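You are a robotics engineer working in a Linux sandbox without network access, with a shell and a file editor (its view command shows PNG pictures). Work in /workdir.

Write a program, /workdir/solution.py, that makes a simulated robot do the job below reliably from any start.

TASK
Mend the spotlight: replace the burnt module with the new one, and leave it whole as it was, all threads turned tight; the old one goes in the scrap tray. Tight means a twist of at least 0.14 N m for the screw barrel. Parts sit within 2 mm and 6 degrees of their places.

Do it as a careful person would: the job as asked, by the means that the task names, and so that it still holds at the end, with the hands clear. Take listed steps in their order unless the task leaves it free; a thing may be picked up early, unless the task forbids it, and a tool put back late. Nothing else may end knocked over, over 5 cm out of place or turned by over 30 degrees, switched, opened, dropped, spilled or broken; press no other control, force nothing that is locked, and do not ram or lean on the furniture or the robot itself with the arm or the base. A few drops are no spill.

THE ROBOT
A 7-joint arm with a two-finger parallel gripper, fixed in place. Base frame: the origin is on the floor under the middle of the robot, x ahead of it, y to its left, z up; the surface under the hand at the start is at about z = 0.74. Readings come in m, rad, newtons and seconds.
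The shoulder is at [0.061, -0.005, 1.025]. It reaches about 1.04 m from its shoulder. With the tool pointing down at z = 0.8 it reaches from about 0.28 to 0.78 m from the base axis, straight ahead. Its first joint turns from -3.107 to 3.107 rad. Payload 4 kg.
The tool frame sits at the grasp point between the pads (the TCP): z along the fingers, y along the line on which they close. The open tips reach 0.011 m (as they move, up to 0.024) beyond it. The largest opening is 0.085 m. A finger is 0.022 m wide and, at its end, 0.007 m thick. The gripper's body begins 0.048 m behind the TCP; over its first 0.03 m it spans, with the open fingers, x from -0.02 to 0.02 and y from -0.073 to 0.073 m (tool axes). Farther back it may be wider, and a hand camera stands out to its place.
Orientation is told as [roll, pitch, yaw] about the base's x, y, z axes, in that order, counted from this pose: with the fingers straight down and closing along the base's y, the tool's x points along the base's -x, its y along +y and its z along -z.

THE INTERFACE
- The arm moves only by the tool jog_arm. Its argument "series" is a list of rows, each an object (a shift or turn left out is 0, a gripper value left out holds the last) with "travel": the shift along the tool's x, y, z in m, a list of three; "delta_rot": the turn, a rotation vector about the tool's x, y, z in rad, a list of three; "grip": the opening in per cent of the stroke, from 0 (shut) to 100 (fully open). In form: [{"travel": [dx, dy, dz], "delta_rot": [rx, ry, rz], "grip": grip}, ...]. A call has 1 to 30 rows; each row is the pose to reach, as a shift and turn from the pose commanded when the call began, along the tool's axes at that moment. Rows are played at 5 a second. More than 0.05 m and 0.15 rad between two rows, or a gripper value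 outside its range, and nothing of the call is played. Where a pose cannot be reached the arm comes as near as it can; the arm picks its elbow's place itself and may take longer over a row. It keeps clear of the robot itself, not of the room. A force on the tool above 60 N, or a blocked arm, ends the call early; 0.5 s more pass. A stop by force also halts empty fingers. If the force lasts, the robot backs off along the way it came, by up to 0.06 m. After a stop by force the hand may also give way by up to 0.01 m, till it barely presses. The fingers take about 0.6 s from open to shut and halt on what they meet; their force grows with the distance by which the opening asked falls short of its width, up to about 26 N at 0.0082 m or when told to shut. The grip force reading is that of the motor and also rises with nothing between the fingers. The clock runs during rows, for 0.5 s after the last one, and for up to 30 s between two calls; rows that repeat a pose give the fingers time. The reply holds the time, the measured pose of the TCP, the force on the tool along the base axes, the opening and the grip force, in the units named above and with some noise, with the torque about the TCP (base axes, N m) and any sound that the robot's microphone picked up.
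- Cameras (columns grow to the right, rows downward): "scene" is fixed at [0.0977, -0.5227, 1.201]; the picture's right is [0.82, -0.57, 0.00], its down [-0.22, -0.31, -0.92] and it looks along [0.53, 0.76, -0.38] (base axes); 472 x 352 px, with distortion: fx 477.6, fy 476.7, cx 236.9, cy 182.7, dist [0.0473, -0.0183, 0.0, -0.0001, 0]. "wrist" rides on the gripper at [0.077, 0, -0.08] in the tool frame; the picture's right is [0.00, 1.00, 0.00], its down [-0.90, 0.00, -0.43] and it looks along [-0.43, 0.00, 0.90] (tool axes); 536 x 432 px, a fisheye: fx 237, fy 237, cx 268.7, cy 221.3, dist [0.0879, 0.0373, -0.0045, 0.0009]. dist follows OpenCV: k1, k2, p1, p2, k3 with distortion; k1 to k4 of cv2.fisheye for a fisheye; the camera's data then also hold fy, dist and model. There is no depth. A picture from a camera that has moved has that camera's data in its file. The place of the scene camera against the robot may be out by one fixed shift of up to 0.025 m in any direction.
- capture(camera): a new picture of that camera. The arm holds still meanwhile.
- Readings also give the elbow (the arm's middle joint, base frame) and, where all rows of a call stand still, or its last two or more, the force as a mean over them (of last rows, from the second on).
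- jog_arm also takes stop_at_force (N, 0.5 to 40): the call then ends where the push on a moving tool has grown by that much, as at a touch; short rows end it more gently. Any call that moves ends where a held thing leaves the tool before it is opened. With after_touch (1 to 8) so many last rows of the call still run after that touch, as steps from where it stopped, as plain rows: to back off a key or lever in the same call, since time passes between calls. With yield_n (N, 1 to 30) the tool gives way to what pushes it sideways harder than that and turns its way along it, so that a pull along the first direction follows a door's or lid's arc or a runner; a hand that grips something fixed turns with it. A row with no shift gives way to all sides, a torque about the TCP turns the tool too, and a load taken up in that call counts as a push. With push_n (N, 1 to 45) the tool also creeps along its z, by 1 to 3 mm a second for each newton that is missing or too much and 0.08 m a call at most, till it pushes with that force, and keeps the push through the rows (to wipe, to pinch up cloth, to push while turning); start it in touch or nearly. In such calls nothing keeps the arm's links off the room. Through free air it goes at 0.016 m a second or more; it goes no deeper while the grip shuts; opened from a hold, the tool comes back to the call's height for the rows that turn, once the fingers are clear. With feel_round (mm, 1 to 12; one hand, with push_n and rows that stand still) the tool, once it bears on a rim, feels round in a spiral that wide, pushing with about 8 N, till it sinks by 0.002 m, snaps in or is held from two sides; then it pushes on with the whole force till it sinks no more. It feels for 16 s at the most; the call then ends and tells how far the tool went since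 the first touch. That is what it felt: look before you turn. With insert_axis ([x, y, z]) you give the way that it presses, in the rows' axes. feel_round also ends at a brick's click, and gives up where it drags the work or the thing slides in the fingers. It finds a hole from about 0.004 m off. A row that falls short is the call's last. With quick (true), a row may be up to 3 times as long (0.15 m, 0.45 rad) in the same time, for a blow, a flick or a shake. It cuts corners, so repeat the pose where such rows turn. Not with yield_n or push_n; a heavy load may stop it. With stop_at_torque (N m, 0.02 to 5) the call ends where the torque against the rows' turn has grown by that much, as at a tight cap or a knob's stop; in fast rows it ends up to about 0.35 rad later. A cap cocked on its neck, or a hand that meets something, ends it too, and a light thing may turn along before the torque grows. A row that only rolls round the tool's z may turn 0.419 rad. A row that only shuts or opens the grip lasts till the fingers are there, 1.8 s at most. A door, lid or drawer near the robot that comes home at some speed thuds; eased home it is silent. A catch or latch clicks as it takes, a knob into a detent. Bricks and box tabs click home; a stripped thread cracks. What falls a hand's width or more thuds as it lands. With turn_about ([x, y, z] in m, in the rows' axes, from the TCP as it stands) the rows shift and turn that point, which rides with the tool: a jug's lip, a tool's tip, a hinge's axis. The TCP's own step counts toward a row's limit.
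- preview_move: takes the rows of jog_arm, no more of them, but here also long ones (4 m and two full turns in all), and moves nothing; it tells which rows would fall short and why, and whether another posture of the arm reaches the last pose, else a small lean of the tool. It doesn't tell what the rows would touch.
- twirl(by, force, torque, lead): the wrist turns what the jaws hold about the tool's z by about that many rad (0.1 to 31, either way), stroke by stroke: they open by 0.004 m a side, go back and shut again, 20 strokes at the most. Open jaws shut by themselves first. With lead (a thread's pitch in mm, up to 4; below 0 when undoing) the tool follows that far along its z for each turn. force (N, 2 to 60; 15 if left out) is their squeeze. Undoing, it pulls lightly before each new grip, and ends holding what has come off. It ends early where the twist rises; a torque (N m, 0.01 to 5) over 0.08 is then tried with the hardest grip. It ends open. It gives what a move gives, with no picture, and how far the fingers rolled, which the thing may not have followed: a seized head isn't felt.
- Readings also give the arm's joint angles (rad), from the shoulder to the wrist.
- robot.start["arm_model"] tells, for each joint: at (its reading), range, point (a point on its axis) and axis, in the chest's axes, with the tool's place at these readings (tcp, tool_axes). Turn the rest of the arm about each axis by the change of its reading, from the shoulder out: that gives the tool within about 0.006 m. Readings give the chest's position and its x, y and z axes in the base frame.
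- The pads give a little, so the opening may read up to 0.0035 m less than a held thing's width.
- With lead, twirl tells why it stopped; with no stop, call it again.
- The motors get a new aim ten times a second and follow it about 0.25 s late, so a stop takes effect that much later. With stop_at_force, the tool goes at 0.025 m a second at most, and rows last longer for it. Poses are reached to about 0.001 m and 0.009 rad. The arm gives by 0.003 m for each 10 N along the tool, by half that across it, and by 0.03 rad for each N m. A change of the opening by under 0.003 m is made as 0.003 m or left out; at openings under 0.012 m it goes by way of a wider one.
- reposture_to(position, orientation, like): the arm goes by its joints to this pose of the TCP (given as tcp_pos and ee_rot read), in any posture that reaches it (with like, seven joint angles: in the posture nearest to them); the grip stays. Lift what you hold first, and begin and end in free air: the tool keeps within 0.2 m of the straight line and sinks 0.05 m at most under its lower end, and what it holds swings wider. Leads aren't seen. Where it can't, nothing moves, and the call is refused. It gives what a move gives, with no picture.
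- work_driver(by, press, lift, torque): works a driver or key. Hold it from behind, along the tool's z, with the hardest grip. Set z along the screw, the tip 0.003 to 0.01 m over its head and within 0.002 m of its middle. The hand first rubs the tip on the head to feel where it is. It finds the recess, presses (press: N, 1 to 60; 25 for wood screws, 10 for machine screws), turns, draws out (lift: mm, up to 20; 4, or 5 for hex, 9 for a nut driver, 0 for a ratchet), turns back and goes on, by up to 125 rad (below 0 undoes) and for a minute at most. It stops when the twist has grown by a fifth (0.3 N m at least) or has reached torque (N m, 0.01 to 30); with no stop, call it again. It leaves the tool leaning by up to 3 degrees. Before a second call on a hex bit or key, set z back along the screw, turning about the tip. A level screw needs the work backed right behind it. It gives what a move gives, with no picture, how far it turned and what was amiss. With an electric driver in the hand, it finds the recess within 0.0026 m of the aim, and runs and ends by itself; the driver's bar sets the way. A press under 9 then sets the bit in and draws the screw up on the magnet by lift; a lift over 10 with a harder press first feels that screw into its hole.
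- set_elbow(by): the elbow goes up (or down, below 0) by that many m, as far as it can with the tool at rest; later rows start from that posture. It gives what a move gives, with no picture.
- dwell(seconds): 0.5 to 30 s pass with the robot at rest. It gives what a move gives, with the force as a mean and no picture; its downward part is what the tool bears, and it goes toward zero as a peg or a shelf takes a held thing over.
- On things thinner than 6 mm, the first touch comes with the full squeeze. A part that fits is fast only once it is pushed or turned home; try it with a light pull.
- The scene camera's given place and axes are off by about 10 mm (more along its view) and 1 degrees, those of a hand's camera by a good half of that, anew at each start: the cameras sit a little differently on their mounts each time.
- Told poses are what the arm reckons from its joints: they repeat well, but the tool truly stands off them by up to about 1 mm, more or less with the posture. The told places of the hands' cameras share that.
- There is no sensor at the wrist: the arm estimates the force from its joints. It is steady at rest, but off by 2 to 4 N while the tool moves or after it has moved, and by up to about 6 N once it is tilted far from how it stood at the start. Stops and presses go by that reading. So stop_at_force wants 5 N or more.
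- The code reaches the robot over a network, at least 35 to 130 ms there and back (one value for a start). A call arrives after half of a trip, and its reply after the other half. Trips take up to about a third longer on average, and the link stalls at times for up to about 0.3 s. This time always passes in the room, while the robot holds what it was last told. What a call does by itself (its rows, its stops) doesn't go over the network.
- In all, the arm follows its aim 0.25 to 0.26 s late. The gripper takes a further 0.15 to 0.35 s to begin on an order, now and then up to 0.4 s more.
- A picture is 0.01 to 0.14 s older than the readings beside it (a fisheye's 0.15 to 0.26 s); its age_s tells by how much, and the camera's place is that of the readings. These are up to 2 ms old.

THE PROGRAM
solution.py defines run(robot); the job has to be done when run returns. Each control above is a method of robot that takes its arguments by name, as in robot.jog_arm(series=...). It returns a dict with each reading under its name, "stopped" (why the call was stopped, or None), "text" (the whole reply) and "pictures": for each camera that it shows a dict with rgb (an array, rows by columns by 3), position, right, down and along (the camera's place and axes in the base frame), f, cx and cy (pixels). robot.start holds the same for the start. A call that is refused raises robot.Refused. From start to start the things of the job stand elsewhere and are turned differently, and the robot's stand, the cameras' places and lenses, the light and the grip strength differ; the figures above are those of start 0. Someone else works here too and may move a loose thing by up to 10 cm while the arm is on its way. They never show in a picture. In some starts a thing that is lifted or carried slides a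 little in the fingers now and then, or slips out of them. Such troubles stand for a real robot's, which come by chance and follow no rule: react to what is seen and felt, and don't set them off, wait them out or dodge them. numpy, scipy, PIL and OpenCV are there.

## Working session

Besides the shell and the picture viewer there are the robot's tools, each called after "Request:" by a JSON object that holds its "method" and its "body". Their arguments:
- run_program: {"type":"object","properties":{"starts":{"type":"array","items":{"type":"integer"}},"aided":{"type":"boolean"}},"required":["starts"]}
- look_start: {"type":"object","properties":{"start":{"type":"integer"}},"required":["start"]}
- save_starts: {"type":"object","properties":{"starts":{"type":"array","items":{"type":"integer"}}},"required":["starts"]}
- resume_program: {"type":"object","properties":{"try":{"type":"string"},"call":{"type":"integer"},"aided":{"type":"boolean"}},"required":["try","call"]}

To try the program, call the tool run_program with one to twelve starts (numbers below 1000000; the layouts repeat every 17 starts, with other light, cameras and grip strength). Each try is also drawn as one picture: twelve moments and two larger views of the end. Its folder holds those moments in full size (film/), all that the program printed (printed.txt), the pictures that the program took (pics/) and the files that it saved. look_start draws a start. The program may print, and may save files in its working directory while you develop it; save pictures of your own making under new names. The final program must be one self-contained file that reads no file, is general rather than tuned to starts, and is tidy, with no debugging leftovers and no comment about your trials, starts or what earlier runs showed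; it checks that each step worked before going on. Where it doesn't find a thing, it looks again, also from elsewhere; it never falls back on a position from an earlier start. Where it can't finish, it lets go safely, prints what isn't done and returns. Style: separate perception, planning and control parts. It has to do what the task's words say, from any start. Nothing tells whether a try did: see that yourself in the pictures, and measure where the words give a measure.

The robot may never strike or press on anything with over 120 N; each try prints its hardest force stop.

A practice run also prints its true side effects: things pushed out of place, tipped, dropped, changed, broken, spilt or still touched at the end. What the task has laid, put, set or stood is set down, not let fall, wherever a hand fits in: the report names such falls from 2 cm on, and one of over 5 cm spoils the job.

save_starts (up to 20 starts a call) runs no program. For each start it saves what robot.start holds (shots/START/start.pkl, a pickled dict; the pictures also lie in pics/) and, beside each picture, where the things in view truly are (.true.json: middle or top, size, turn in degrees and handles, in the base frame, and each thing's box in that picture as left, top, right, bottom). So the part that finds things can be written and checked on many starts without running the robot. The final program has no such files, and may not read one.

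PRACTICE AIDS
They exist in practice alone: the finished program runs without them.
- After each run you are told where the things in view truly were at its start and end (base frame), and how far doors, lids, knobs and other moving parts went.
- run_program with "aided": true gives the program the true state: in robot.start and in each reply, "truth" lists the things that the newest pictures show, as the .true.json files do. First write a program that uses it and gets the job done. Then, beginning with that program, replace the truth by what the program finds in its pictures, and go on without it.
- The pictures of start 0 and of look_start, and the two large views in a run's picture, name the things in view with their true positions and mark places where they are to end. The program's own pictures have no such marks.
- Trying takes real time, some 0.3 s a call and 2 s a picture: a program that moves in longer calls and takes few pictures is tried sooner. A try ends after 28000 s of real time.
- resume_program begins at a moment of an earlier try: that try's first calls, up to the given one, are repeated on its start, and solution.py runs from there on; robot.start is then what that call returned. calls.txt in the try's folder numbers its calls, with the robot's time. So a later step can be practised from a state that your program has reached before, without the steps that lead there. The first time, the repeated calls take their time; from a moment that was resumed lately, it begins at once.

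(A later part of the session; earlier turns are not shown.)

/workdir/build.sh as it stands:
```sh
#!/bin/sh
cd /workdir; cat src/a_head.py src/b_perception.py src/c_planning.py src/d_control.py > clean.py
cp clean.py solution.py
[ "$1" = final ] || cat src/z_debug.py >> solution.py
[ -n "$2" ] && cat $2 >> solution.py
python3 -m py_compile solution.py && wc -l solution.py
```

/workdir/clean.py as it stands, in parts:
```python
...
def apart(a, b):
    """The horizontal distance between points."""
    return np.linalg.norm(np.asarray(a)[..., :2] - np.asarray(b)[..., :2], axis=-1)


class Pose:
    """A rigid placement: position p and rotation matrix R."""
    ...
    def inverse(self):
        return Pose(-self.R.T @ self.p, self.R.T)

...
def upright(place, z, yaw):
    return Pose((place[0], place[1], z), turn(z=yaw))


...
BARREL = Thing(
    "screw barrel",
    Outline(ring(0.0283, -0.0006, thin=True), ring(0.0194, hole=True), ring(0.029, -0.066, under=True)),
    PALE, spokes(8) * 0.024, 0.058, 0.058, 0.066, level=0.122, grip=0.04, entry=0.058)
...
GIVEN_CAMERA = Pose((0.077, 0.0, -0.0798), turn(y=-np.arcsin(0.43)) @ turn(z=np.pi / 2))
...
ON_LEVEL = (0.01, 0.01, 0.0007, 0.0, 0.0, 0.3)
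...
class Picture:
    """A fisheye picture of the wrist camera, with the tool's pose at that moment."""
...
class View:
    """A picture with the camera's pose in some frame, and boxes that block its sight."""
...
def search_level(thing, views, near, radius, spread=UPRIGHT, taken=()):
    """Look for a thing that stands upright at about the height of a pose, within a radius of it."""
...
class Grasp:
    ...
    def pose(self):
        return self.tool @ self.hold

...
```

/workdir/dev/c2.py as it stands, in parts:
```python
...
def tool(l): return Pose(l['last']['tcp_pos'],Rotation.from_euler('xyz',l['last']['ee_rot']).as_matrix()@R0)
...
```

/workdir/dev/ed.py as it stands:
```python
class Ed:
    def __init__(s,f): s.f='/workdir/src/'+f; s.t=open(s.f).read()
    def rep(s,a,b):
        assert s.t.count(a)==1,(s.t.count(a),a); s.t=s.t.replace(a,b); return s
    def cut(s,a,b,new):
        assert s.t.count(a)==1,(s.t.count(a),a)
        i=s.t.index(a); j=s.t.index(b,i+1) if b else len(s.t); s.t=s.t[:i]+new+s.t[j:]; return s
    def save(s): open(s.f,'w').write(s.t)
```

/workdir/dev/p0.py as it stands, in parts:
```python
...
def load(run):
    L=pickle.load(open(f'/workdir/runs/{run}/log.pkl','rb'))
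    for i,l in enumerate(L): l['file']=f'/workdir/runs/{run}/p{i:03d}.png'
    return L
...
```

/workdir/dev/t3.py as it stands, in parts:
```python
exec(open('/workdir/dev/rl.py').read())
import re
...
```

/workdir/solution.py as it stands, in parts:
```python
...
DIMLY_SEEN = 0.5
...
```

```bash
cd /workdir && ./build.sh final; for f in runs/033*/log.txt; do echo $f; grep "SLIP\|PRINT\|CRASH" $f | grep -v "stalls\|Not done" | sed 's/  */ /g' | cut -c1-150; done
```

```text
1336 solution.py
runs/033_start162/log.txt
 314.3 c217 !! SLIP module clamp bench 0.047 at [0.4724 0.1461 0.8639] [([0.472, 0.147, 0.744], -97.0, 0)] []
 314.3 c218 PRINT Trying again: the module clamp has left the fingers.
 378.6 c269 !! SLIP reflector cup bench 0.023 at [ 0.5314 -0.0652 0.887 ] [([0.532, -0.066, 0.756], -89.0, 0)] []
 378.6 c270 PRINT Trying again: the reflector cup has left the fingers.
 440.1 c319 !! SLIP frosted lens bench 0.024 at [0.5771 0.1751 0.8943] [([0.585, 0.176, 0.746], -86.0, 0)] []
 440.1 c320 PRINT Trying again: the frosted lens has left the fingers.
 501.9 c367 PRINT Trying again: the arm was stopped on its way.
 661.1 c467 PRINT The spotlight is mended and tight, and the burnt module is in the scrap tray.
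runs/033_start163/log.txt
 199.9 c129 !! SLIP reflector cup lamp 0.028 at [0.5925 0.1799 0.8962] [([0.592, 0.18, 0.834], -77.0, 0)] []
 199.9 c130 PRINT Trying again: the reflector cup has left the fingers.
 259.5 c183 !! SLIP module clamp lamp 0.022 at [0.5928 0.1797 0.8736] [([0.587, 0.172, 0.82], -96.0, 0)] ['pop']
 259.5 c184 PRINT Trying again: the module clamp has left the fingers.
 315.5 c233 !! SLIP burnt module lamp 0.026 at [0.5922 0.1802 0.8706] [([0.592, 0.181, 0.814], -91.0, 0)] ['pop']
 315.5 c234 PRINT Trying again: the burnt module has left the fingers.
 378.7 c287 !! SLIP new module bench 0.034 at [0.5529 0.3794 0.8605] [([0.524, 0.375, 0.747], -92.0, 21)] ['pop']
 378.7 c288 PRINT Trying again: the new module has left the fingers.
 448.7 c337 !! SLIP module clamp bench 0.049 at [0.4022 0.0507 0.862 ] [([0.401, 0.052, 0.744], -68.0, 0)] []
 448.7 c338 PRINT Trying again: the module clamp has left the fingers.
 510.3 c389 !! SLIP reflector cup bench 0.03 at [0.3725 0.2455 0.8857] [([0.406, 0.273, 0.756], -67.0, 58)] []
 510.3 c390 PRINT Trying again: the reflector cup has left the fingers.
 560.8 c426 PRINT Stopping: the reflector cup is nowhere in sight and in reach.
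runs/033_start164/log.txt
 330.3 c236 !! SLIP reflector cup bench 0.025 at [0.513 0.0364 0.8873] [([0.522, 0.036, 0.755], -89.0, 0)] []
 330.3 c237 PRINT Trying again: the reflector cup has left the fingers.
 389.1 c286 !! SLIP frosted lens bench 0.024 at [0.5265 0.2766 0.8933] [([0.525, 0.274, 0.746], -89.0, 0)] []
 389.1 c287 PRINT Trying again: the frosted lens has left the fingers.
 449.8 c335 !! SLIP screw barrel bench 0.025 at [0.4971 0.1563 0.9318] [([0.522, 0.157, 0.88], -78.0, 7)] []
 449.8 c336 PRINT Trying again: the screw barrel has left the fingers.
 493.3 c368 PRINT Stopping: the screw barrel is nowhere in sight and in reach.
runs/033_start165/log.txt
 119.5 c66 !! SLIP screw barrel lamp 0.052 at [0.6424 0.1308 0.9284] [([0.642, 0.13, 0.834], -88.0, 0)] []
 119.5 c67 PRINT Trying again: the screw barrel has left the fingers.
 264.1 c154 !! SLIP frosted lens lamp 0.021 at [0.6416 0.1318 0.9047] [([0.641, 0.13, 0.852], -134.0, 0)] []
 264.1 c155 PRINT Trying again: the frosted lens has left the fingers.
 318.2 c197 !! SLIP reflector cup lamp 0.028 at [0.6429 0.1319 0.8978] [([0.641, 0.13, 0.834], -146.0, 0)] []
 318.2 c198 PRINT Trying again: the reflector cup has left the fingers.
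 380.9 c251 !! SLIP module clamp lamp 0.023 at [0.6418 0.1306 0.8742] [([0.638, 0.128, 0.824], -72.0, 11)] ['pop']
 380.9 c252 PRINT Trying again: the module clamp has left the fingers.
 531.5 c374 PRINT Stopping: the module clamp is nowhere in sight and in reach.
runs/033_start166/log.txt
 287.5 c192 !! SLIP new module bench 0.032 at [0.652 0.3805 0.8605] [([0.652, 0.379, 0.759], -91.0, 0)] ['pop']
 287.5 c193 PRINT Trying again: the new module has left the fingers.
 352.3 c244 !! SLIP module clamp bench 0.043 at [0.4578 0.2301 0.8631] [([0.458, 0.231, 0.744], -90.0, 0)] []
 352.3 c245 PRINT Trying again: the module clamp has left the fingers.
 418.8 c297 !! SLIP reflector cup bench 0.035 at [0.5784 0.0356 0.886 ] [([0.573, 0.063, 0.756], -93.0, 58)] []
 418.8 c298 PRINT Trying again: the reflector cup has left the fingers.
 475.1 c337 PRINT Stopping: the reflector cup is nowhere in sight and in reach.
runs/033_start167/log.txt
 213.3 c140 !! SLIP module clamp lamp 0.023 at [0.7423 0.0801 0.8737] [([0.742, 0.08, 0.822], -92.0, 0)] ['pop']
 213.3 c141 PRINT Trying again: the module clamp has left the fingers.
 272.7 c190 !! SLIP burnt module lamp 0.027 at [0.7423 0.0801 0.8705] [([0.742, 0.08, 0.814], -89.0, 0)] []
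 272.7 c191 PRINT Trying again: the burnt module has left the fingers.
 349.2 c249 !! SLIP new module bench 0.03 at [0.7021 0.2797 0.8607] [([0.702, 0.28, 0.759], -90.0, 0)] []
 349.2 c250 PRINT Trying again: the new module has left the fingers.
 412.4 c301 !! SLIP module clamp bench 0.022 at [0.5222 0.1441 0.8627] [([0.525, 0.148, 0.744], -91.0, 0)] []
 412.4 c302 PRINT Trying again: the module clamp has left the fingers.
 477.5 c354 !! SLIP reflector cup bench 0.026 at [ 0.5821 -0.0649 0.8862] [([0.617, -0.053, 0.756], -89.0, 58)] []
 477.5 c355 PRINT Trying again: the reflector cup has left the fingers.
 529.0 c390 PRINT Stopping: the reflector cup is nowhere in sight and in reach.
runs/033_start168/log.txt
 219.7 c148 !! SLIP module clamp lamp 0.023 at [0.6919 0.2298 0.8735] [([0.691, 0.23, 0.822], -89.0, 0)] ['pop']
 219.7 c149 PRINT Trying again: the module clamp has left the fingers.
 276.9 c198 !! SLIP burnt module lamp 0.027 at [0.6927 0.2298 0.8709] [([0.692, 0.23, 0.814], -89.0, 0)] []
 276.9 c199 PRINT Trying again: the burnt module has left the fingers.
 340.3 c252 !! SLIP new module bench 0.037 at [0.6466 0.4238 0.861 ] [([0.651, 0.43, 0.759], -91.0, 0)] []
 340.3 c253 PRINT Trying again: the new module has left the fingers.
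 401.6 c304 !! SLIP module clamp bench 0.055 at [0.4425 0.3095 0.8627] [([0.445, 0.311, 0.744], -90.0, 0)] []
 401.6 c305 PRINT Trying again: the module clamp has left the fingers.
 464.9 c357 !! SLIP reflector cup bench 0.055 at [0.4709 0.1751 0.8864] [([0.515, 0.219, 0.756], 1.0, 180)] []
 464.9 c358 PRINT Trying again: the reflector cup has left the fingers.
 521.7 c401 PRINT Stopping: the reflector cup is nowhere in sight and in reach.
runs/033_start169/log.txt
 368.0 c260 !! SLIP frosted lens bench 0.047 at [0.5778 0.2756 0.8943] [([0.578, 0.276, 0.746], -88.0, 0)] []
 368.0 c261 PRINT Trying again: the frosted lens has left the fingers.
 428.6 c309 !! SLIP screw barrel bench 0.04 at [0.5472 0.1554 0.9318] [([0.547, 0.154, 0.773], -87.0, 0)] []
 428.6 c310 PRINT Trying again: the screw barrel has left the fingers.
 581.3 c410 PRINT The spotlight is mended and tight, and the burnt module is in the scrap tray.
```

```bash
cd /workdir && grep " c367 " runs/033_start162/log.txt | sed 's/  */ /g' | cut -c1-260 | head -2; python3 - <<'E'
import ast,re,collections
src=open('/workdir/solution.py').read(); t=ast.parse(src)
words=collections.Counter(re.findall(r'\w+',src))
names=[n.name for n in ast.walk(t) if isinstance(n,(ast.FunctionDef,ast.ClassDef))]+[x.id for n in t.body if isinstance(n,ast.Assign) for x in n.targets]
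print('unused',[n for n in names if words[n]<2])
for f in ast.walk(t):
    if isinstance(f,ast.FunctionDef):
        st={n.id for n in ast.walk(f) if isinstance(n,ast.Name) and isinstance(n.ctx,ast.Store)}|{a.arg for a in f.args.args}
        ld={n.id for n in ast.walk(f) if isinstance(n,ast.Name) and isinstance(n.ctx,ast.Load)}
        u=st-ld-{'_','self'}
        if u: print(f.name,u)
print(max(map(len,src.split('\n'))), re.findall(r'(?i)\b(?:open\(|pickle|imwrite|truth|debug|trial run)',src))
E
sed -n '/def look(self)/,/def look_twice/p;/def shut_on/,/def pick/p' solution.py
```

```text
 501.9 c367 . jog_arm {} [547.3 55.6 887.9] [0.002, 0.002, -1.574] F [0.3, 2.3, -2.3] T [-0.25, 0.08, 0.06] w 0.0 34.2 stopped in row 3: the held thing left the tool; the commanded pose is now the measured one 
 501.9 c367 !! RAISE pick the arm was stopped on its way
unused ['run', '__matmul__']
117 []
    def look(self):
        """A view of the room from where the hand is; what it holds is measured too."""
        picture = self.eye.picture(self.arm.pose)
        if not self.held:
            return self.eye.view(picture, self.arm.opening)
        if self.arm.opening < self.held.span(self.hold) - 0.006:
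            raise Mishap(f"the {self.held.name} has left the fingers")
        match, slid = self.eye.find_in_hand(picture, self.held, self.hold)
        if slid and match.support > DIMLY_SEEN:
            self.slides += np.linalg.norm(match.pose.p - self.hold.p) > 0.0005
            self.hold = match.pose
        return self.eye.view(picture, self.arm.opening, [self.hold.apply(self.held.box)])

    def look_twice(self, place, z):
    def shut_on(self, part, pose):
        """Shut the fingers on a part that stands between them, and measure how it is held."""
        self.arm.grip(0.0)
        picture = self.eye.picture(self.arm.pose)
        expected = squared_by_pads(part, picture.tool.inverse() @ pose)
        if abs(self.arm.opening - part.span(expected)) > 0.004:
            raise Mishap(f"the fingers didn't shut on the {part.name}")
        match, _ = self.eye.find_in_hand(picture, part, expected)
        self.held, self.hold = part, match.pose if match.support > DIMLY_SEEN else expected

    def pick(self, part):
```

```bash
cd /workdir && python3 - <<'E'
import sys; sys.path.insert(0,'/workdir/dev')
from ed import Ed
Ed('d_control.py').rep('''        self.held, self.hold = part, match.pose if match.support > DIMLY_SEEN else expected
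''','''        self.held = part
        self.hold = match.pose if match.support > DIMLY_SEEN else expected
''').save()
E
./build.sh final && cp solution.py solution_final_candidate.txt && md5sum solution.py && tail -5 solution.py
```

```text
1337 solution.py
4fd5c4a3142bcb56a1c8cdb9c0952862  solution.py
            print(f"Stopping: {trouble}.")
            mender.give_up()
            print("Not done: " + "; ".join(name for name, _, _ in steps[index:]) + ".")
            return
    print("The spotlight is mended and tight, and the burnt module is in the scrap tray.")
```

Request:
{"method": "run_program", "body": {"starts": [173,174,175,176,177,178,179,180,181,182,183,184]}}

```text
start 173: the program ran to its end; ended at 529 s after 373 calls; force stops 0; side effects: none; picture: runs/034_start173/film.png
truly, at the start (base frame, m): module middle [0.652, 0.28, 0.759], turned -90.0 degrees; frosted lens middle [0.692, 0.08, 0.852], turned -90.0 degrees; screw barrel middle [0.692, 0.08, 0.829], turned -90.0 degrees; scrap tray top [0.63, -0.174, 0.744], turned -61.0 degrees; spotlight body middle [0.692, 0.08, 0.784], turned -90.0 degrees; scrap tray middle [0.63, -0.174, 0.755], turned -61.0 degrees
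truly, at the end (base frame, m): frosted lens middle [0.692, 0.08, 0.852], turned -86.0 degrees; screw barrel middle [0.692, 0.08, 0.829], turned -88.0 degrees; burnt module middle [0.629, -0.174, 0.745], turned -90.0 degrees; scrap tray top [0.63, -0.175, 0.744], turned -61.0 degrees; spotlight body middle [0.692, 0.08, 0.784], turned -91.0 degrees; leaflet middle [0.917, 0.137, 0.873], turned -81.0 degrees
The screw barrel stalls at a twist of 0.41 N m.
The spotlight is mended and tight, and the burnt module is in the scrap tray.

start 174: the program ran to its end; ended at 512 s after 354 calls; force stops 0; side effects: none; picture: runs/034_start174/film.png
truly, at the start (base frame, m): module middle [0.602, 0.33, 0.759], turned -90.0 degrees; frosted lens middle [0.642, 0.13, 0.852], turned -90.0 degrees; screw barrel middle [0.642, 0.13, 0.829], turned -90.0 degrees; scrap tray top [0.612, -0.052, 0.744], turned -99.0 degrees
truly, at the end (base frame, m): frosted lens middle [0.642, 0.131, 0.852], turned -77.0 degrees; screw barrel middle [0.642, 0.13, 0.829], turned -90.0 degrees; burnt module middle [0.612, -0.052, 0.745], turned -90.0 degrees; scrap tray top [0.612, -0.052, 0.744], turned -99.0 degrees; spotlight body middle [0.642, 0.13, 0.784], turned -91.0 degrees; scrap tray middle [0.612, -0.052, 0.755], turned -99.0 degrees; leaflet middle [0.875, 0.213, 0.873], turned -75.0 degrees
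The screw barrel stalls at a twist of 0.48 N m.
The spotlight is mended and tight, and the burnt module is in the scrap tray.

start 175: the program ran to its end; ended at 515 s after 357 calls; force stops 0; side effects: none; picture: runs/034_start175/film.png
truly, at the start (base frame, m): module middle [0.602, 0.38, 0.759], turned -90.0 degrees; frosted lens middle [0.642, 0.18, 0.852], turned -90.0 degrees; screw barrel middle [0.642, 0.18, 0.829], turned -90.0 degrees; scrap tray top [0.607, -0.08, 0.744], turned -124.0 degrees; spotlight body middle [0.642, 0.18, 0.784], turned -90.0 degrees
truly, at the end (base frame, m): frosted lens middle [0.642, 0.181, 0.852], turned -92.0 degrees; screw barrel middle [0.642, 0.18, 0.829], turned -91.0 degrees; burnt module middle [0.607, -0.08, 0.745], turned -90.0 degrees; scrap tray top [0.607, -0.08, 0.744], turned -124.0 degrees; spotlight body middle [0.642, 0.18, 0.784], turned -91.0 degrees; scrap tray middle [0.607, -0.08, 0.755], turned -124.0 degrees; leaflet middle [0.869, 0.056, 0.873], turned -81.0 degrees
The screw barrel stalls at a twist of 0.47 N m.
The spotlight is mended and tight, and the burnt module is in the scrap tray.

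start 176: the program ran to its end; ended at 492 s after 354 calls; force stops 0; side effects: none; picture: runs/034_start176/film.png
truly, at the start (base frame, m): module middle [0.602, 0.38, 0.759], turned -90.0 degrees; frosted lens middle [0.642, 0.18, 0.852], turned -90.0 degrees; screw barrel middle [0.642, 0.18, 0.829], turned -90.0 degrees; scrap tray top [0.65, 0.024, 0.744], turned -91.0 degrees; spotlight body middle [0.642, 0.18, 0.784], turned -90.0 degrees; scrap tray middle [0.65, 0.024, 0.755], turned -91.0 degrees
truly, at the end (base frame, m): frosted lens middle [0.641, 0.18, 0.852], turned -88.0 degrees; screw barrel middle [0.642, 0.18, 0.829], turned -91.0 degrees; burnt module middle [0.65, 0.024, 0.745], turned -90.0 degrees; scrap tray top [0.65, 0.024, 0.744], turned -91.0 degrees; spotlight body middle [0.642, 0.18, 0.784], turned -91.0 degrees; scrap tray middle [0.65, 0.024, 0.755], turned -91.0 degrees; leaflet middle [0.89, 0.114, 0.873], turned -85.0 degrees
The screw barrel stalls at a twist of 0.54 N m.
The spotlight is mended and tight, and the burnt module is in the scrap tray.

start 177: the program ran to its end; ended at 516 s after 363 calls; force stops 0; side effects: none; picture: runs/034_start177/film.png
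truly, at the start (base frame, m): module middle [0.652, 0.43, 0.759], turned -90.0 degrees; frosted lens middle [0.692, 0.23, 0.852], turned -90.0 degrees; screw barrel middle [0.692, 0.23, 0.829], turned -90.0 degrees; scrap tray top [0.66, 0.014, 0.744], turned -69.0 degrees
truly, at the end (base frame, m): frosted lens middle [0.692, 0.23, 0.852], turned -90.0 degrees; screw barrel middle [0.692, 0.23, 0.829], turned -89.0 degrees; burnt module middle [0.66, 0.015, 0.745], turned -90.0 degrees; spotlight body middle [0.692, 0.23, 0.784], turned -91.0 degrees; scrap tray middle [0.66, 0.014, 0.755], turned -69.0 degrees; leaflet middle [0.901, 0.344, 0.873], turned -78.0 degrees
The screw barrel stalls at a twist of 0.38 N m.
The spotlight is mended and tight, and the burnt module is in the scrap tray.

start 178: the program ran to its end; ended at 510 s after 358 calls; force stops 0; side effects: none; picture: runs/034_start178/film.png
truly, at the start (base frame, m): module middle [0.602, 0.331, 0.759], turned -89.0 degrees; frosted lens middle [0.642, 0.13, 0.852], turned -90.0 degrees; screw barrel middle [0.642, 0.13, 0.829], turned -90.0 degrees; scrap tray top [0.753, -0.115, 0.744], turned -91.0 degrees; spotlight body middle [0.642, 0.13, 0.784], turned -90.0 degrees; leaflet middle [0.855, 0.206, 0.873], turned -101.0 degrees; scrap tray middle [0.753, -0.115, 0.755], turned -91.0 degrees
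truly, at the end (base frame, m): frosted lens middle [0.642, 0.131, 0.852], turned -97.0 degrees; screw barrel middle [0.642, 0.13, 0.829], turned -90.0 degrees; burnt module middle [0.753, -0.115, 0.745], turned -90.0 degrees; scrap tray top [0.754, -0.115, 0.744], turned -91.0 degrees; spotlight body middle [0.642, 0.13, 0.784], turned -91.0 degrees; leaflet middle [0.855, 0.206, 0.873], turned -101.0 degrees
The screw barrel stalls at a twist of 0.37 N m.
The spotlight is mended and tight, and the burnt module is in the scrap tray.

start 179: the program ran to its end; ended at 528 s after 358 calls; force stops 0; side effects: none; picture: runs/034_start179/film.png
truly, at the start (base frame, m): module middle [0.652, 0.28, 0.759], turned -90.0 degrees; frosted lens middle [0.692, 0.08, 0.852], turned -90.0 degrees; screw barrel middle [0.692, 0.08, 0.829], turned -90.0 degrees; scrap tray top [0.7, -0.128, 0.744], turned -128.0 degrees; spotlight body middle [0.692, 0.08, 0.784], turned -90.0 degrees
truly, at the end (base frame, m): frosted lens middle [0.692, 0.079, 0.852], turned -90.0 degrees; screw barrel middle [0.692, 0.08, 0.829], turned -89.0 degrees; burnt module middle [0.7, -0.128, 0.745], turned -90.0 degrees; scrap tray top [0.701, -0.128, 0.744], turned -128.0 degrees; spotlight body middle [0.692, 0.08, 0.784], turned -91.0 degrees; scrap tray middle [0.701, -0.128, 0.755], turned -128.0 degrees
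The screw barrel stalls at a twist of 0.39 N m.
The spotlight is mended and tight, and the burnt module is in the scrap tray.

start 180: the program ran to its end; ended at 499 s after 354 calls; force stops 0; side effects: none; picture: runs/034_start180/film.png
truly, at the start (base frame, m): module middle [0.552, 0.38, 0.759], turned -90.0 degrees; frosted lens middle [0.592, 0.18, 0.852], turned -90.0 degrees; screw barrel middle [0.592, 0.18, 0.829], turned -90.0 degrees; scrap tray top [0.552, -0.05, 0.744], turned -63.0 degrees; spotlight body middle [0.592, 0.18, 0.784], turned -90.0 degrees; scrap tray middle [0.552, -0.05, 0.755], turned -63.0 degrees; leaflet middle [0.805, 0.17, 0.873], turned -87.0 degrees
truly, at the end (base frame, m): frosted lens middle [0.593, 0.18, 0.852], turned -89.0 degrees; screw barrel middle [0.592, 0.18, 0.829], turned -91.0 degrees; burnt module middle [0.552, -0.049, 0.745], turned -90.0 degrees; scrap tray top [0.552, -0.05, 0.744], turned -63.0 degrees; spotlight body middle [0.592, 0.18, 0.784], turned -91.0 degrees; leaflet middle [0.805, 0.17, 0.873], turned -87.0 degrees; scrap tray middle [0.552, -0.05, 0.755], turned -63.0 degrees
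The screw barrel stalls at a twist of 0.50 N m.
The spotlight is mended and tight, and the burnt module is in the scrap tray.

start 181: the program ran to its end; ended at 508 s after 361 calls; force stops 0; side effects: none; picture: runs/034_start181/film.png
truly, at the start (base frame, m): module middle [0.602, 0.38, 0.759], turned -90.0 degrees; frosted lens middle [0.642, 0.18, 0.852], turned -90.0 degrees; screw barrel middle [0.642, 0.18, 0.829], turned -90.0 degrees; scrap tray top [0.654, -0.078, 0.744], turned -98.0 degrees; spotlight body middle [0.642, 0.18, 0.784], turned -90.0 degrees
truly, at the end (base frame, m): frosted lens middle [0.641, 0.181, 0.852], turned -90.0 degrees; screw barrel middle [0.642, 0.18, 0.829], turned -86.0 degrees; burnt module middle [0.653, -0.079, 0.745], turned -90.0 degrees; scrap tray top [0.654, -0.078, 0.744], turned -98.0 degrees; spotlight body middle [0.642, 0.18, 0.784], turned -91.0 degrees; scrap tray middle [0.654, -0.078, 0.755], turned -98.0 degrees; leaflet middle [0.898, 0.06, 0.873], turned -94.0 degrees
The screw barrel stalls at a twist of 0.36 N m.
The spotlight is mended and tight, and the burnt module is in the scrap tray.

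start 182: the program ran to its end; ended at 500 s after 354 calls; force stops 0; side effects: none; picture: runs/034_start182/film.png
truly, at the start (base frame, m): module middle [0.602, 0.33, 0.759], turned -90.0 degrees; frosted lens middle [0.642, 0.13, 0.852], turned -90.0 degrees; screw barrel middle [0.642, 0.13, 0.829], turned -90.0 degrees; scrap tray top [0.665, -0.04, 0.744], turned -100.0 degrees
truly, at the end (base frame, m): frosted lens middle [0.642, 0.131, 0.852], turned -90.0 degrees; screw barrel middle [0.642, 0.13, 0.829], turned -90.0 degrees; burnt module middle [0.665, -0.04, 0.745], turned -90.0 degrees; scrap tray top [0.665, -0.04, 0.744], turned -100.0 degrees; spotlight body middle [0.642, 0.13, 0.784], turned -91.0 degrees; scrap tray middle [0.665, -0.04, 0.755], turned -100.0 degrees; leaflet middle [0.918, 0.134, 0.873], turned -73.0 degrees
The screw barrel stalls at a twist of 0.47 N m.
The spotlight is mended and tight, and the burnt module is in the scrap tray.

start 183: the program ran to its end; ended at 554 s after 374 calls; force stops 0; side effects: none; picture: runs/034_start183/film.png
truly, at the start (base frame, m): module middle [0.652, 0.38, 0.759], turned -90.0 degrees; frosted lens middle [0.692, 0.18, 0.852], turned -90.0 degrees; screw barrel middle [0.692, 0.18, 0.829], turned -90.0 degrees; scrap tray top [0.749, -0.014, 0.744], turned -85.0 degrees; bulb body middle [0.652, -0.312, 0.78], turned 0.0 degrees
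truly, at the end (base frame, m): frosted lens middle [0.692, 0.179, 0.852], turned -89.0 degrees; screw barrel middle [0.692, 0.18, 0.829], turned -84.0 degrees; burnt module middle [0.75, -0.015, 0.745], turned -90.0 degrees; scrap tray top [0.75, -0.014, 0.744], turned -85.0 degrees; spotlight body middle [0.692, 0.18, 0.784], turned -91.0 degrees; scrap tray middle [0.75, -0.014, 0.755], turned -85.0 degrees
The screw barrel stalls at a twist of 0.33 N m.
The spotlight is mended and tight, and the burnt module is in the scrap tray.

start 184: the program ran to its end; ended at 527 s after 357 calls; force stops 0; side effects: none; picture: runs/034_start184/film.png
truly, at the start (base frame, m): module middle [0.702, 0.28, 0.759], turned -90.0 degrees; frosted lens middle [0.742, 0.08, 0.852], turned -90.0 degrees; screw barrel middle [0.742, 0.08, 0.829], turned -90.0 degrees; scrap tray top [0.734, -0.188, 0.744], turned -82.0 degrees
truly, at the end (base frame, m): frosted lens middle [0.742, 0.08, 0.852], turned -92.0 degrees; screw barrel middle [0.742, 0.08, 0.829], turned -91.0 degrees; burnt module middle [0.734, -0.188, 0.745], turned -90.0 degrees; scrap tray top [0.735, -0.188, 0.744], turned -82.0 degrees; spotlight body middle [0.742, 0.08, 0.784], turned -91.0 degrees
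The screw barrel stalls at a twist of 0.45 N m.
The spotlight is mended and tight, and the burnt module is in the scrap tray.
```

View /workdir/runs/034_start183/film.png

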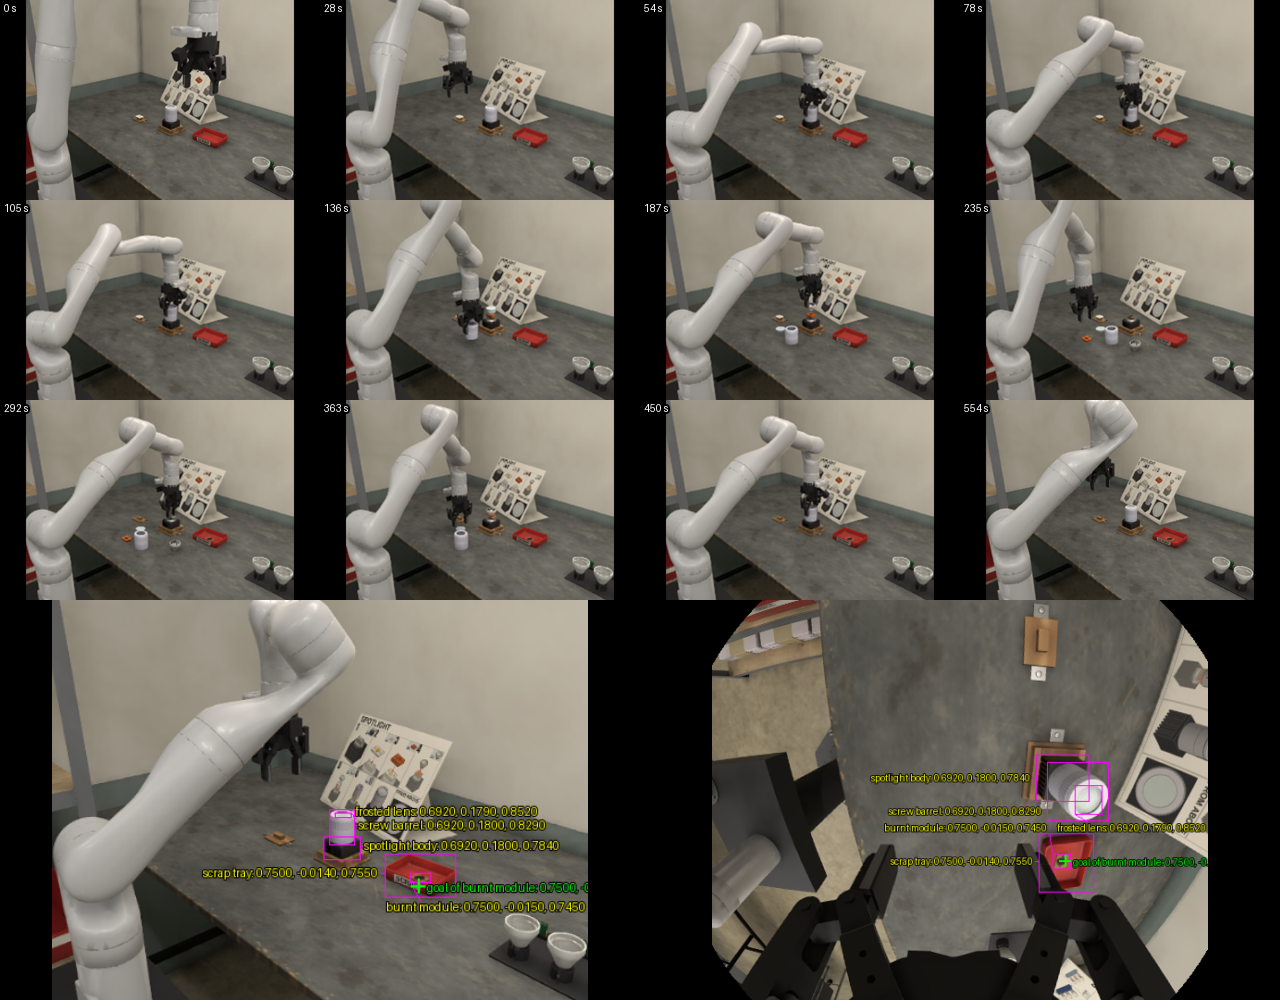

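```bash
cd /workdir && md5sum solution.py && cat runs/034_start*/printed.txt | sed 's/0\.[0-9]* N m/X N m/' | sort | uniq -c; ls runs/034_start183; ls runs/034_start183/pics | wc -l; ls runs/034_start183/pics | head -4
```

```text
4fd5c4a3142bcb56a1c8cdb9c0952862  solution.py
     12 The screw barrel stalls at a twist of X N m.
     12 The spotlight is mended and tight, and the burnt module is in the scrap tray.
calls.txt
film
film.png
pics
printed.txt
solution.py
206
000_scene.json
000_scene.png
000_wrist.json
000_wrist.png
```

Request:
{"method": "run_program", "body": {"starts": [185,186,187,188,189]}}

```text
start 185: the program ran to its end; ended at 368 s after 255 calls; force stops 0; side effects: none; picture: runs/035_start185/film.png
truly, at the start (base frame, m): module middle [0.652, 0.43, 0.759], turned -90.0 degrees; frosted lens middle [0.692, 0.23, 0.852], turned -90.0 degrees; screw barrel middle [0.692, 0.23, 0.829], turned -90.0 degrees; scrap tray top [0.603, 0.049, 0.744], turned -111.0 degrees; bulb body middle [0.652, -0.262, 0.78], turned 0.0 degrees; bulb body middle [0.652, -0.34, 0.78], turned 0.0 degrees; scrap tray middle [0.603, 0.049, 0.755], turned -111.0 degrees
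truly, at the end (base frame, m): module middle [0.693, 0.23, 0.814], turned -91.0 degrees; reflector cup middle [0.472, 0.176, 0.756], turned -88.0 degrees; frosted lens middle [0.533, 0.385, 0.746], turned -88.0 degrees; module clamp middle [0.442, 0.311, 0.744], turned -90.0 degrees; screw barrel middle [0.524, 0.315, 0.773], turned -87.0 degrees; burnt module middle [0.604, 0.05, 0.745], turned -90.0 degrees; scrap tray top [0.604, 0.049, 0.744], turned -111.0 degrees; spotlight body middle [0.692, 0.23, 0.784], turned -91.0 degrees; scrap tray middle [0.604, 0.049, 0.755], turned -111.0 degrees
Trying again: the fingers met something on their way to the module clamp.
Trying again: the fingers met something on their way to the module clamp.
Trying again: the fingers met something on their way to the module clamp.
Trying again: the fingers met something on their way to the module clamp.
Trying again: the fingers met something on their way to the module clamp.
Stopping: the module clamp couldn't be moved in 5 attempts.
Not done: fit the module clamp; fit the reflector cup; fit the frosted lens; fit the screw barrel; make the last check.

start 186: the program ran to its end; ended at 561 s after 364 calls; force stops 0; side effects: none; picture: runs/035_start186/film.png
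truly, at the start (base frame, m): module middle [0.652, 0.38, 0.759], turned -90.0 degrees; frosted lens middle [0.692, 0.18, 0.852], turned -90.0 degrees; screw barrel middle [0.692, 0.18, 0.829], turned -90.0 degrees; scrap tray top [0.585, -0.062, 0.744], turned -123.0 degrees; scrap tray middle [0.585, -0.062, 0.755], turned -123.0 degrees; spotlight body middle [0.692, 0.18, 0.784], turned -90.0 degrees
truly, at the end (base frame, m): frosted lens middle [0.691, 0.181, 0.852], turned -89.0 degrees; screw barrel middle [0.692, 0.18, 0.829], turned -89.0 degrees; burnt module middle [0.586, -0.062, 0.745], turned -90.0 degrees; scrap tray top [0.586, -0.062, 0.744], turned -123.0 degrees; spotlight body middle [0.692, 0.18, 0.784], turned -91.0 degrees; scrap tray middle [0.586, -0.062, 0.755], turned -123.0 degrees
The screw barrel stalls at a twist of 0.44 N m.
The spotlight is mended and tight, and the burnt module is in the scrap tray.

start 187: the program ran to its end; ended at 503 s after 354 calls; force stops 0; side effects: none; picture: runs/035_start187/film.png
truly, at the start (base frame, m): module middle [0.602, 0.33, 0.759], turned -90.0 degrees; frosted lens middle [0.642, 0.13, 0.852], turned -90.0 degrees; screw barrel middle [0.642, 0.13, 0.829], turned -90.0 degrees; scrap tray top [0.549, -0.117, 0.744], turned -114.0 degrees; scrap tray middle [0.549, -0.117, 0.755], turned -114.0 degrees; bulb body middle [0.602, -0.362, 0.78], turned 0.0 degrees
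truly, at the end (base frame, m): frosted lens middle [0.642, 0.13, 0.852], turned -89.0 degrees; screw barrel middle [0.642, 0.13, 0.829], turned -91.0 degrees; burnt module middle [0.549, -0.117, 0.745], turned -90.0 degrees; scrap tray top [0.549, -0.117, 0.744], turned -114.0 degrees; spotlight body middle [0.642, 0.13, 0.784], turned -91.0 degrees; leaflet middle [0.851, 0.18, 0.873], turned -94.0 degrees; scrap tray middle [0.549, -0.117, 0.755], turned -114.0 degrees
The screw barrel stalls at a twist of 0.58 N m.
The spotlight is mended and tight, and the burnt module is in the scrap tray.

start 188: the program ran to its end; ended at 526 s after 370 calls; force stops 0; side effects: none; picture: runs/035_start188/film.png
truly, at the start (base frame, m): module middle [0.702, 0.23, 0.759], turned -90.0 degrees; frosted lens middle [0.742, 0.03, 0.852], turned -90.0 degrees; screw barrel middle [0.742, 0.03, 0.829], turned -90.0 degrees; scrap tray top [0.642, -0.238, 0.744], turned -128.0 degrees
truly, at the end (base frame, m): frosted lens middle [0.742, 0.03, 0.852], turned -77.0 degrees; screw barrel middle [0.742, 0.03, 0.829], turned -92.0 degrees; burnt module middle [0.642, -0.238, 0.745], turned -90.0 degrees; scrap tray top [0.642, -0.239, 0.744], turned -128.0 degrees; spotlight body middle [0.742, 0.03, 0.784], turned -91.0 degrees
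The screw barrel stalls at a twist of 0.55 N m.
The spotlight is mended and tight, and the burnt module is in the scrap tray.

start 189: the program ran to its end; ended at 510 s after 361 calls; force stops 0; side effects: none; picture: runs/035_start189/film.png
truly, at the start (base frame, m): module middle [0.552, 0.28, 0.759], turned -90.0 degrees; frosted lens middle [0.592, 0.08, 0.852], turned -90.0 degrees; screw barrel middle [0.592, 0.08, 0.829], turned -90.0 degrees; scrap tray top [0.573, -0.159, 0.744], turned -129.0 degrees; spotlight body middle [0.592, 0.08, 0.784], turned -90.0 degrees; leaflet middle [0.785, 0.174, 0.873], turned -77.0 degrees
truly, at the end (base frame, m): frosted lens middle [0.592, 0.081, 0.852], turned -91.0 degrees; screw barrel middle [0.592, 0.08, 0.829], turned -90.0 degrees; burnt module middle [0.572, -0.159, 0.745], turned -90.0 degrees; scrap tray top [0.573, -0.159, 0.744], turned -129.0 degrees; spotlight body middle [0.592, 0.08, 0.784], turned -91.0 degrees; leaflet middle [0.785, 0.174, 0.873], turned -77.0 degrees; scrap tray middle [0.573, -0.159, 0.755], turned -129.0 degrees
The screw barrel stalls at a twist of 0.40 N m.
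The spotlight is mended and tight, and the burnt module is in the scrap tray.
```

```bash
cd /workdir && ls runs/035_start185/pics | tail -2; python3 - <<'E'
import sys,json,glob; sys.path.insert(0,'/workdir')
from clean import *
prev=None; ims=[]
for f in sorted(glob.glob('/workdir/runs/035_start185/pics/*wrist.png'))[12:]:
    j=json.load(open(f[:-3]+'json')); j['rgb']=cv2.imread(f)[:,:,::-1]
    cam=Pose(j['position'],Rotation.from_matrix(np.column_stack([j['right'],j['down'],j['along']])).as_matrix())
    p=Picture(j,cam@GIVEN_CAMERA.inverse()); v=View(p,cam)
    m=search_level(BARREL,[v],upright((0.535,0.29),0.806,0),0.05,ON_LEVEL)
    if m.support>0.7 and (prev is None or apart(prev[1],m.pose.p)>0.015):
        if prev: print('last at old place',prev[0])
        print(f[-13:],round(m.support,2),m.pose.p.round(3),'tool',p.tool.p.round(3))
    if m.support>0.7: prev=((f[-13:],p.tool.p.round(3)),m.pose.p)
E
```

```text
284_wrist.json
284_wrist.png
098_wrist.png 0.88 [0.544 0.269 0.803] tool [0.547 0.265 0.782]
last at old place ('171_wrist.png', array([0.692, 0.23 , 0.864]))
196_wrist.png 0.98 [0.506 0.32  0.805] tool [0.692 0.231 0.861]
```

```bash
cd /workdir && ls runs/035_start185/pics/*wrist.png | sed 's/.*\///; s/_wrist.png//' | tail -32 | tr '\n' ' '; python3 - <<'E'
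import glob,cv2,json,numpy as np
fs=[f for f in sorted(glob.glob('/workdir/runs/035_start185/pics/*wrist.png')) if 180<=int(f[-13:-10])<=235]
print(); print(*[(f[-13:-10],np.round(json.load(open(f[:-3]+'json'))['position'],2).tolist()) for f in fs[:8]])
pick=[fs[0],fs[2],fs[3],fs[-1]]
ims=[]
for f in pick:
    im=cv2.resize(cv2.imread(f),None,fx=0.6,fy=0.6); cv2.putText(im,f[-13:-10],(5,15),0,0.5,(0,255,255)); ims.append(im)
cv2.imwrite('/workdir/v/a.png',np.hstack(ims))
E
```

```text
171 173 177 179 182 186 189 193 196 198 202 205 209 210 213 216 220 223 226 229 231 234 237 241 248 251 259 262 270 273 280 284 
('182', [0.44, 0.39, 0.86]) ('186', [0.69, 0.25, 0.94]) ('189', [0.69, 0.31, 0.93]) ('193', [0.69, 0.31, 0.91]) ('196', [0.69, 0.31, 0.94]) ('198', [0.6, 0.07, 0.94]) ('202', [0.6, 0.13, 0.89]) ('205', [0.6, 0.13, 0.85])
```

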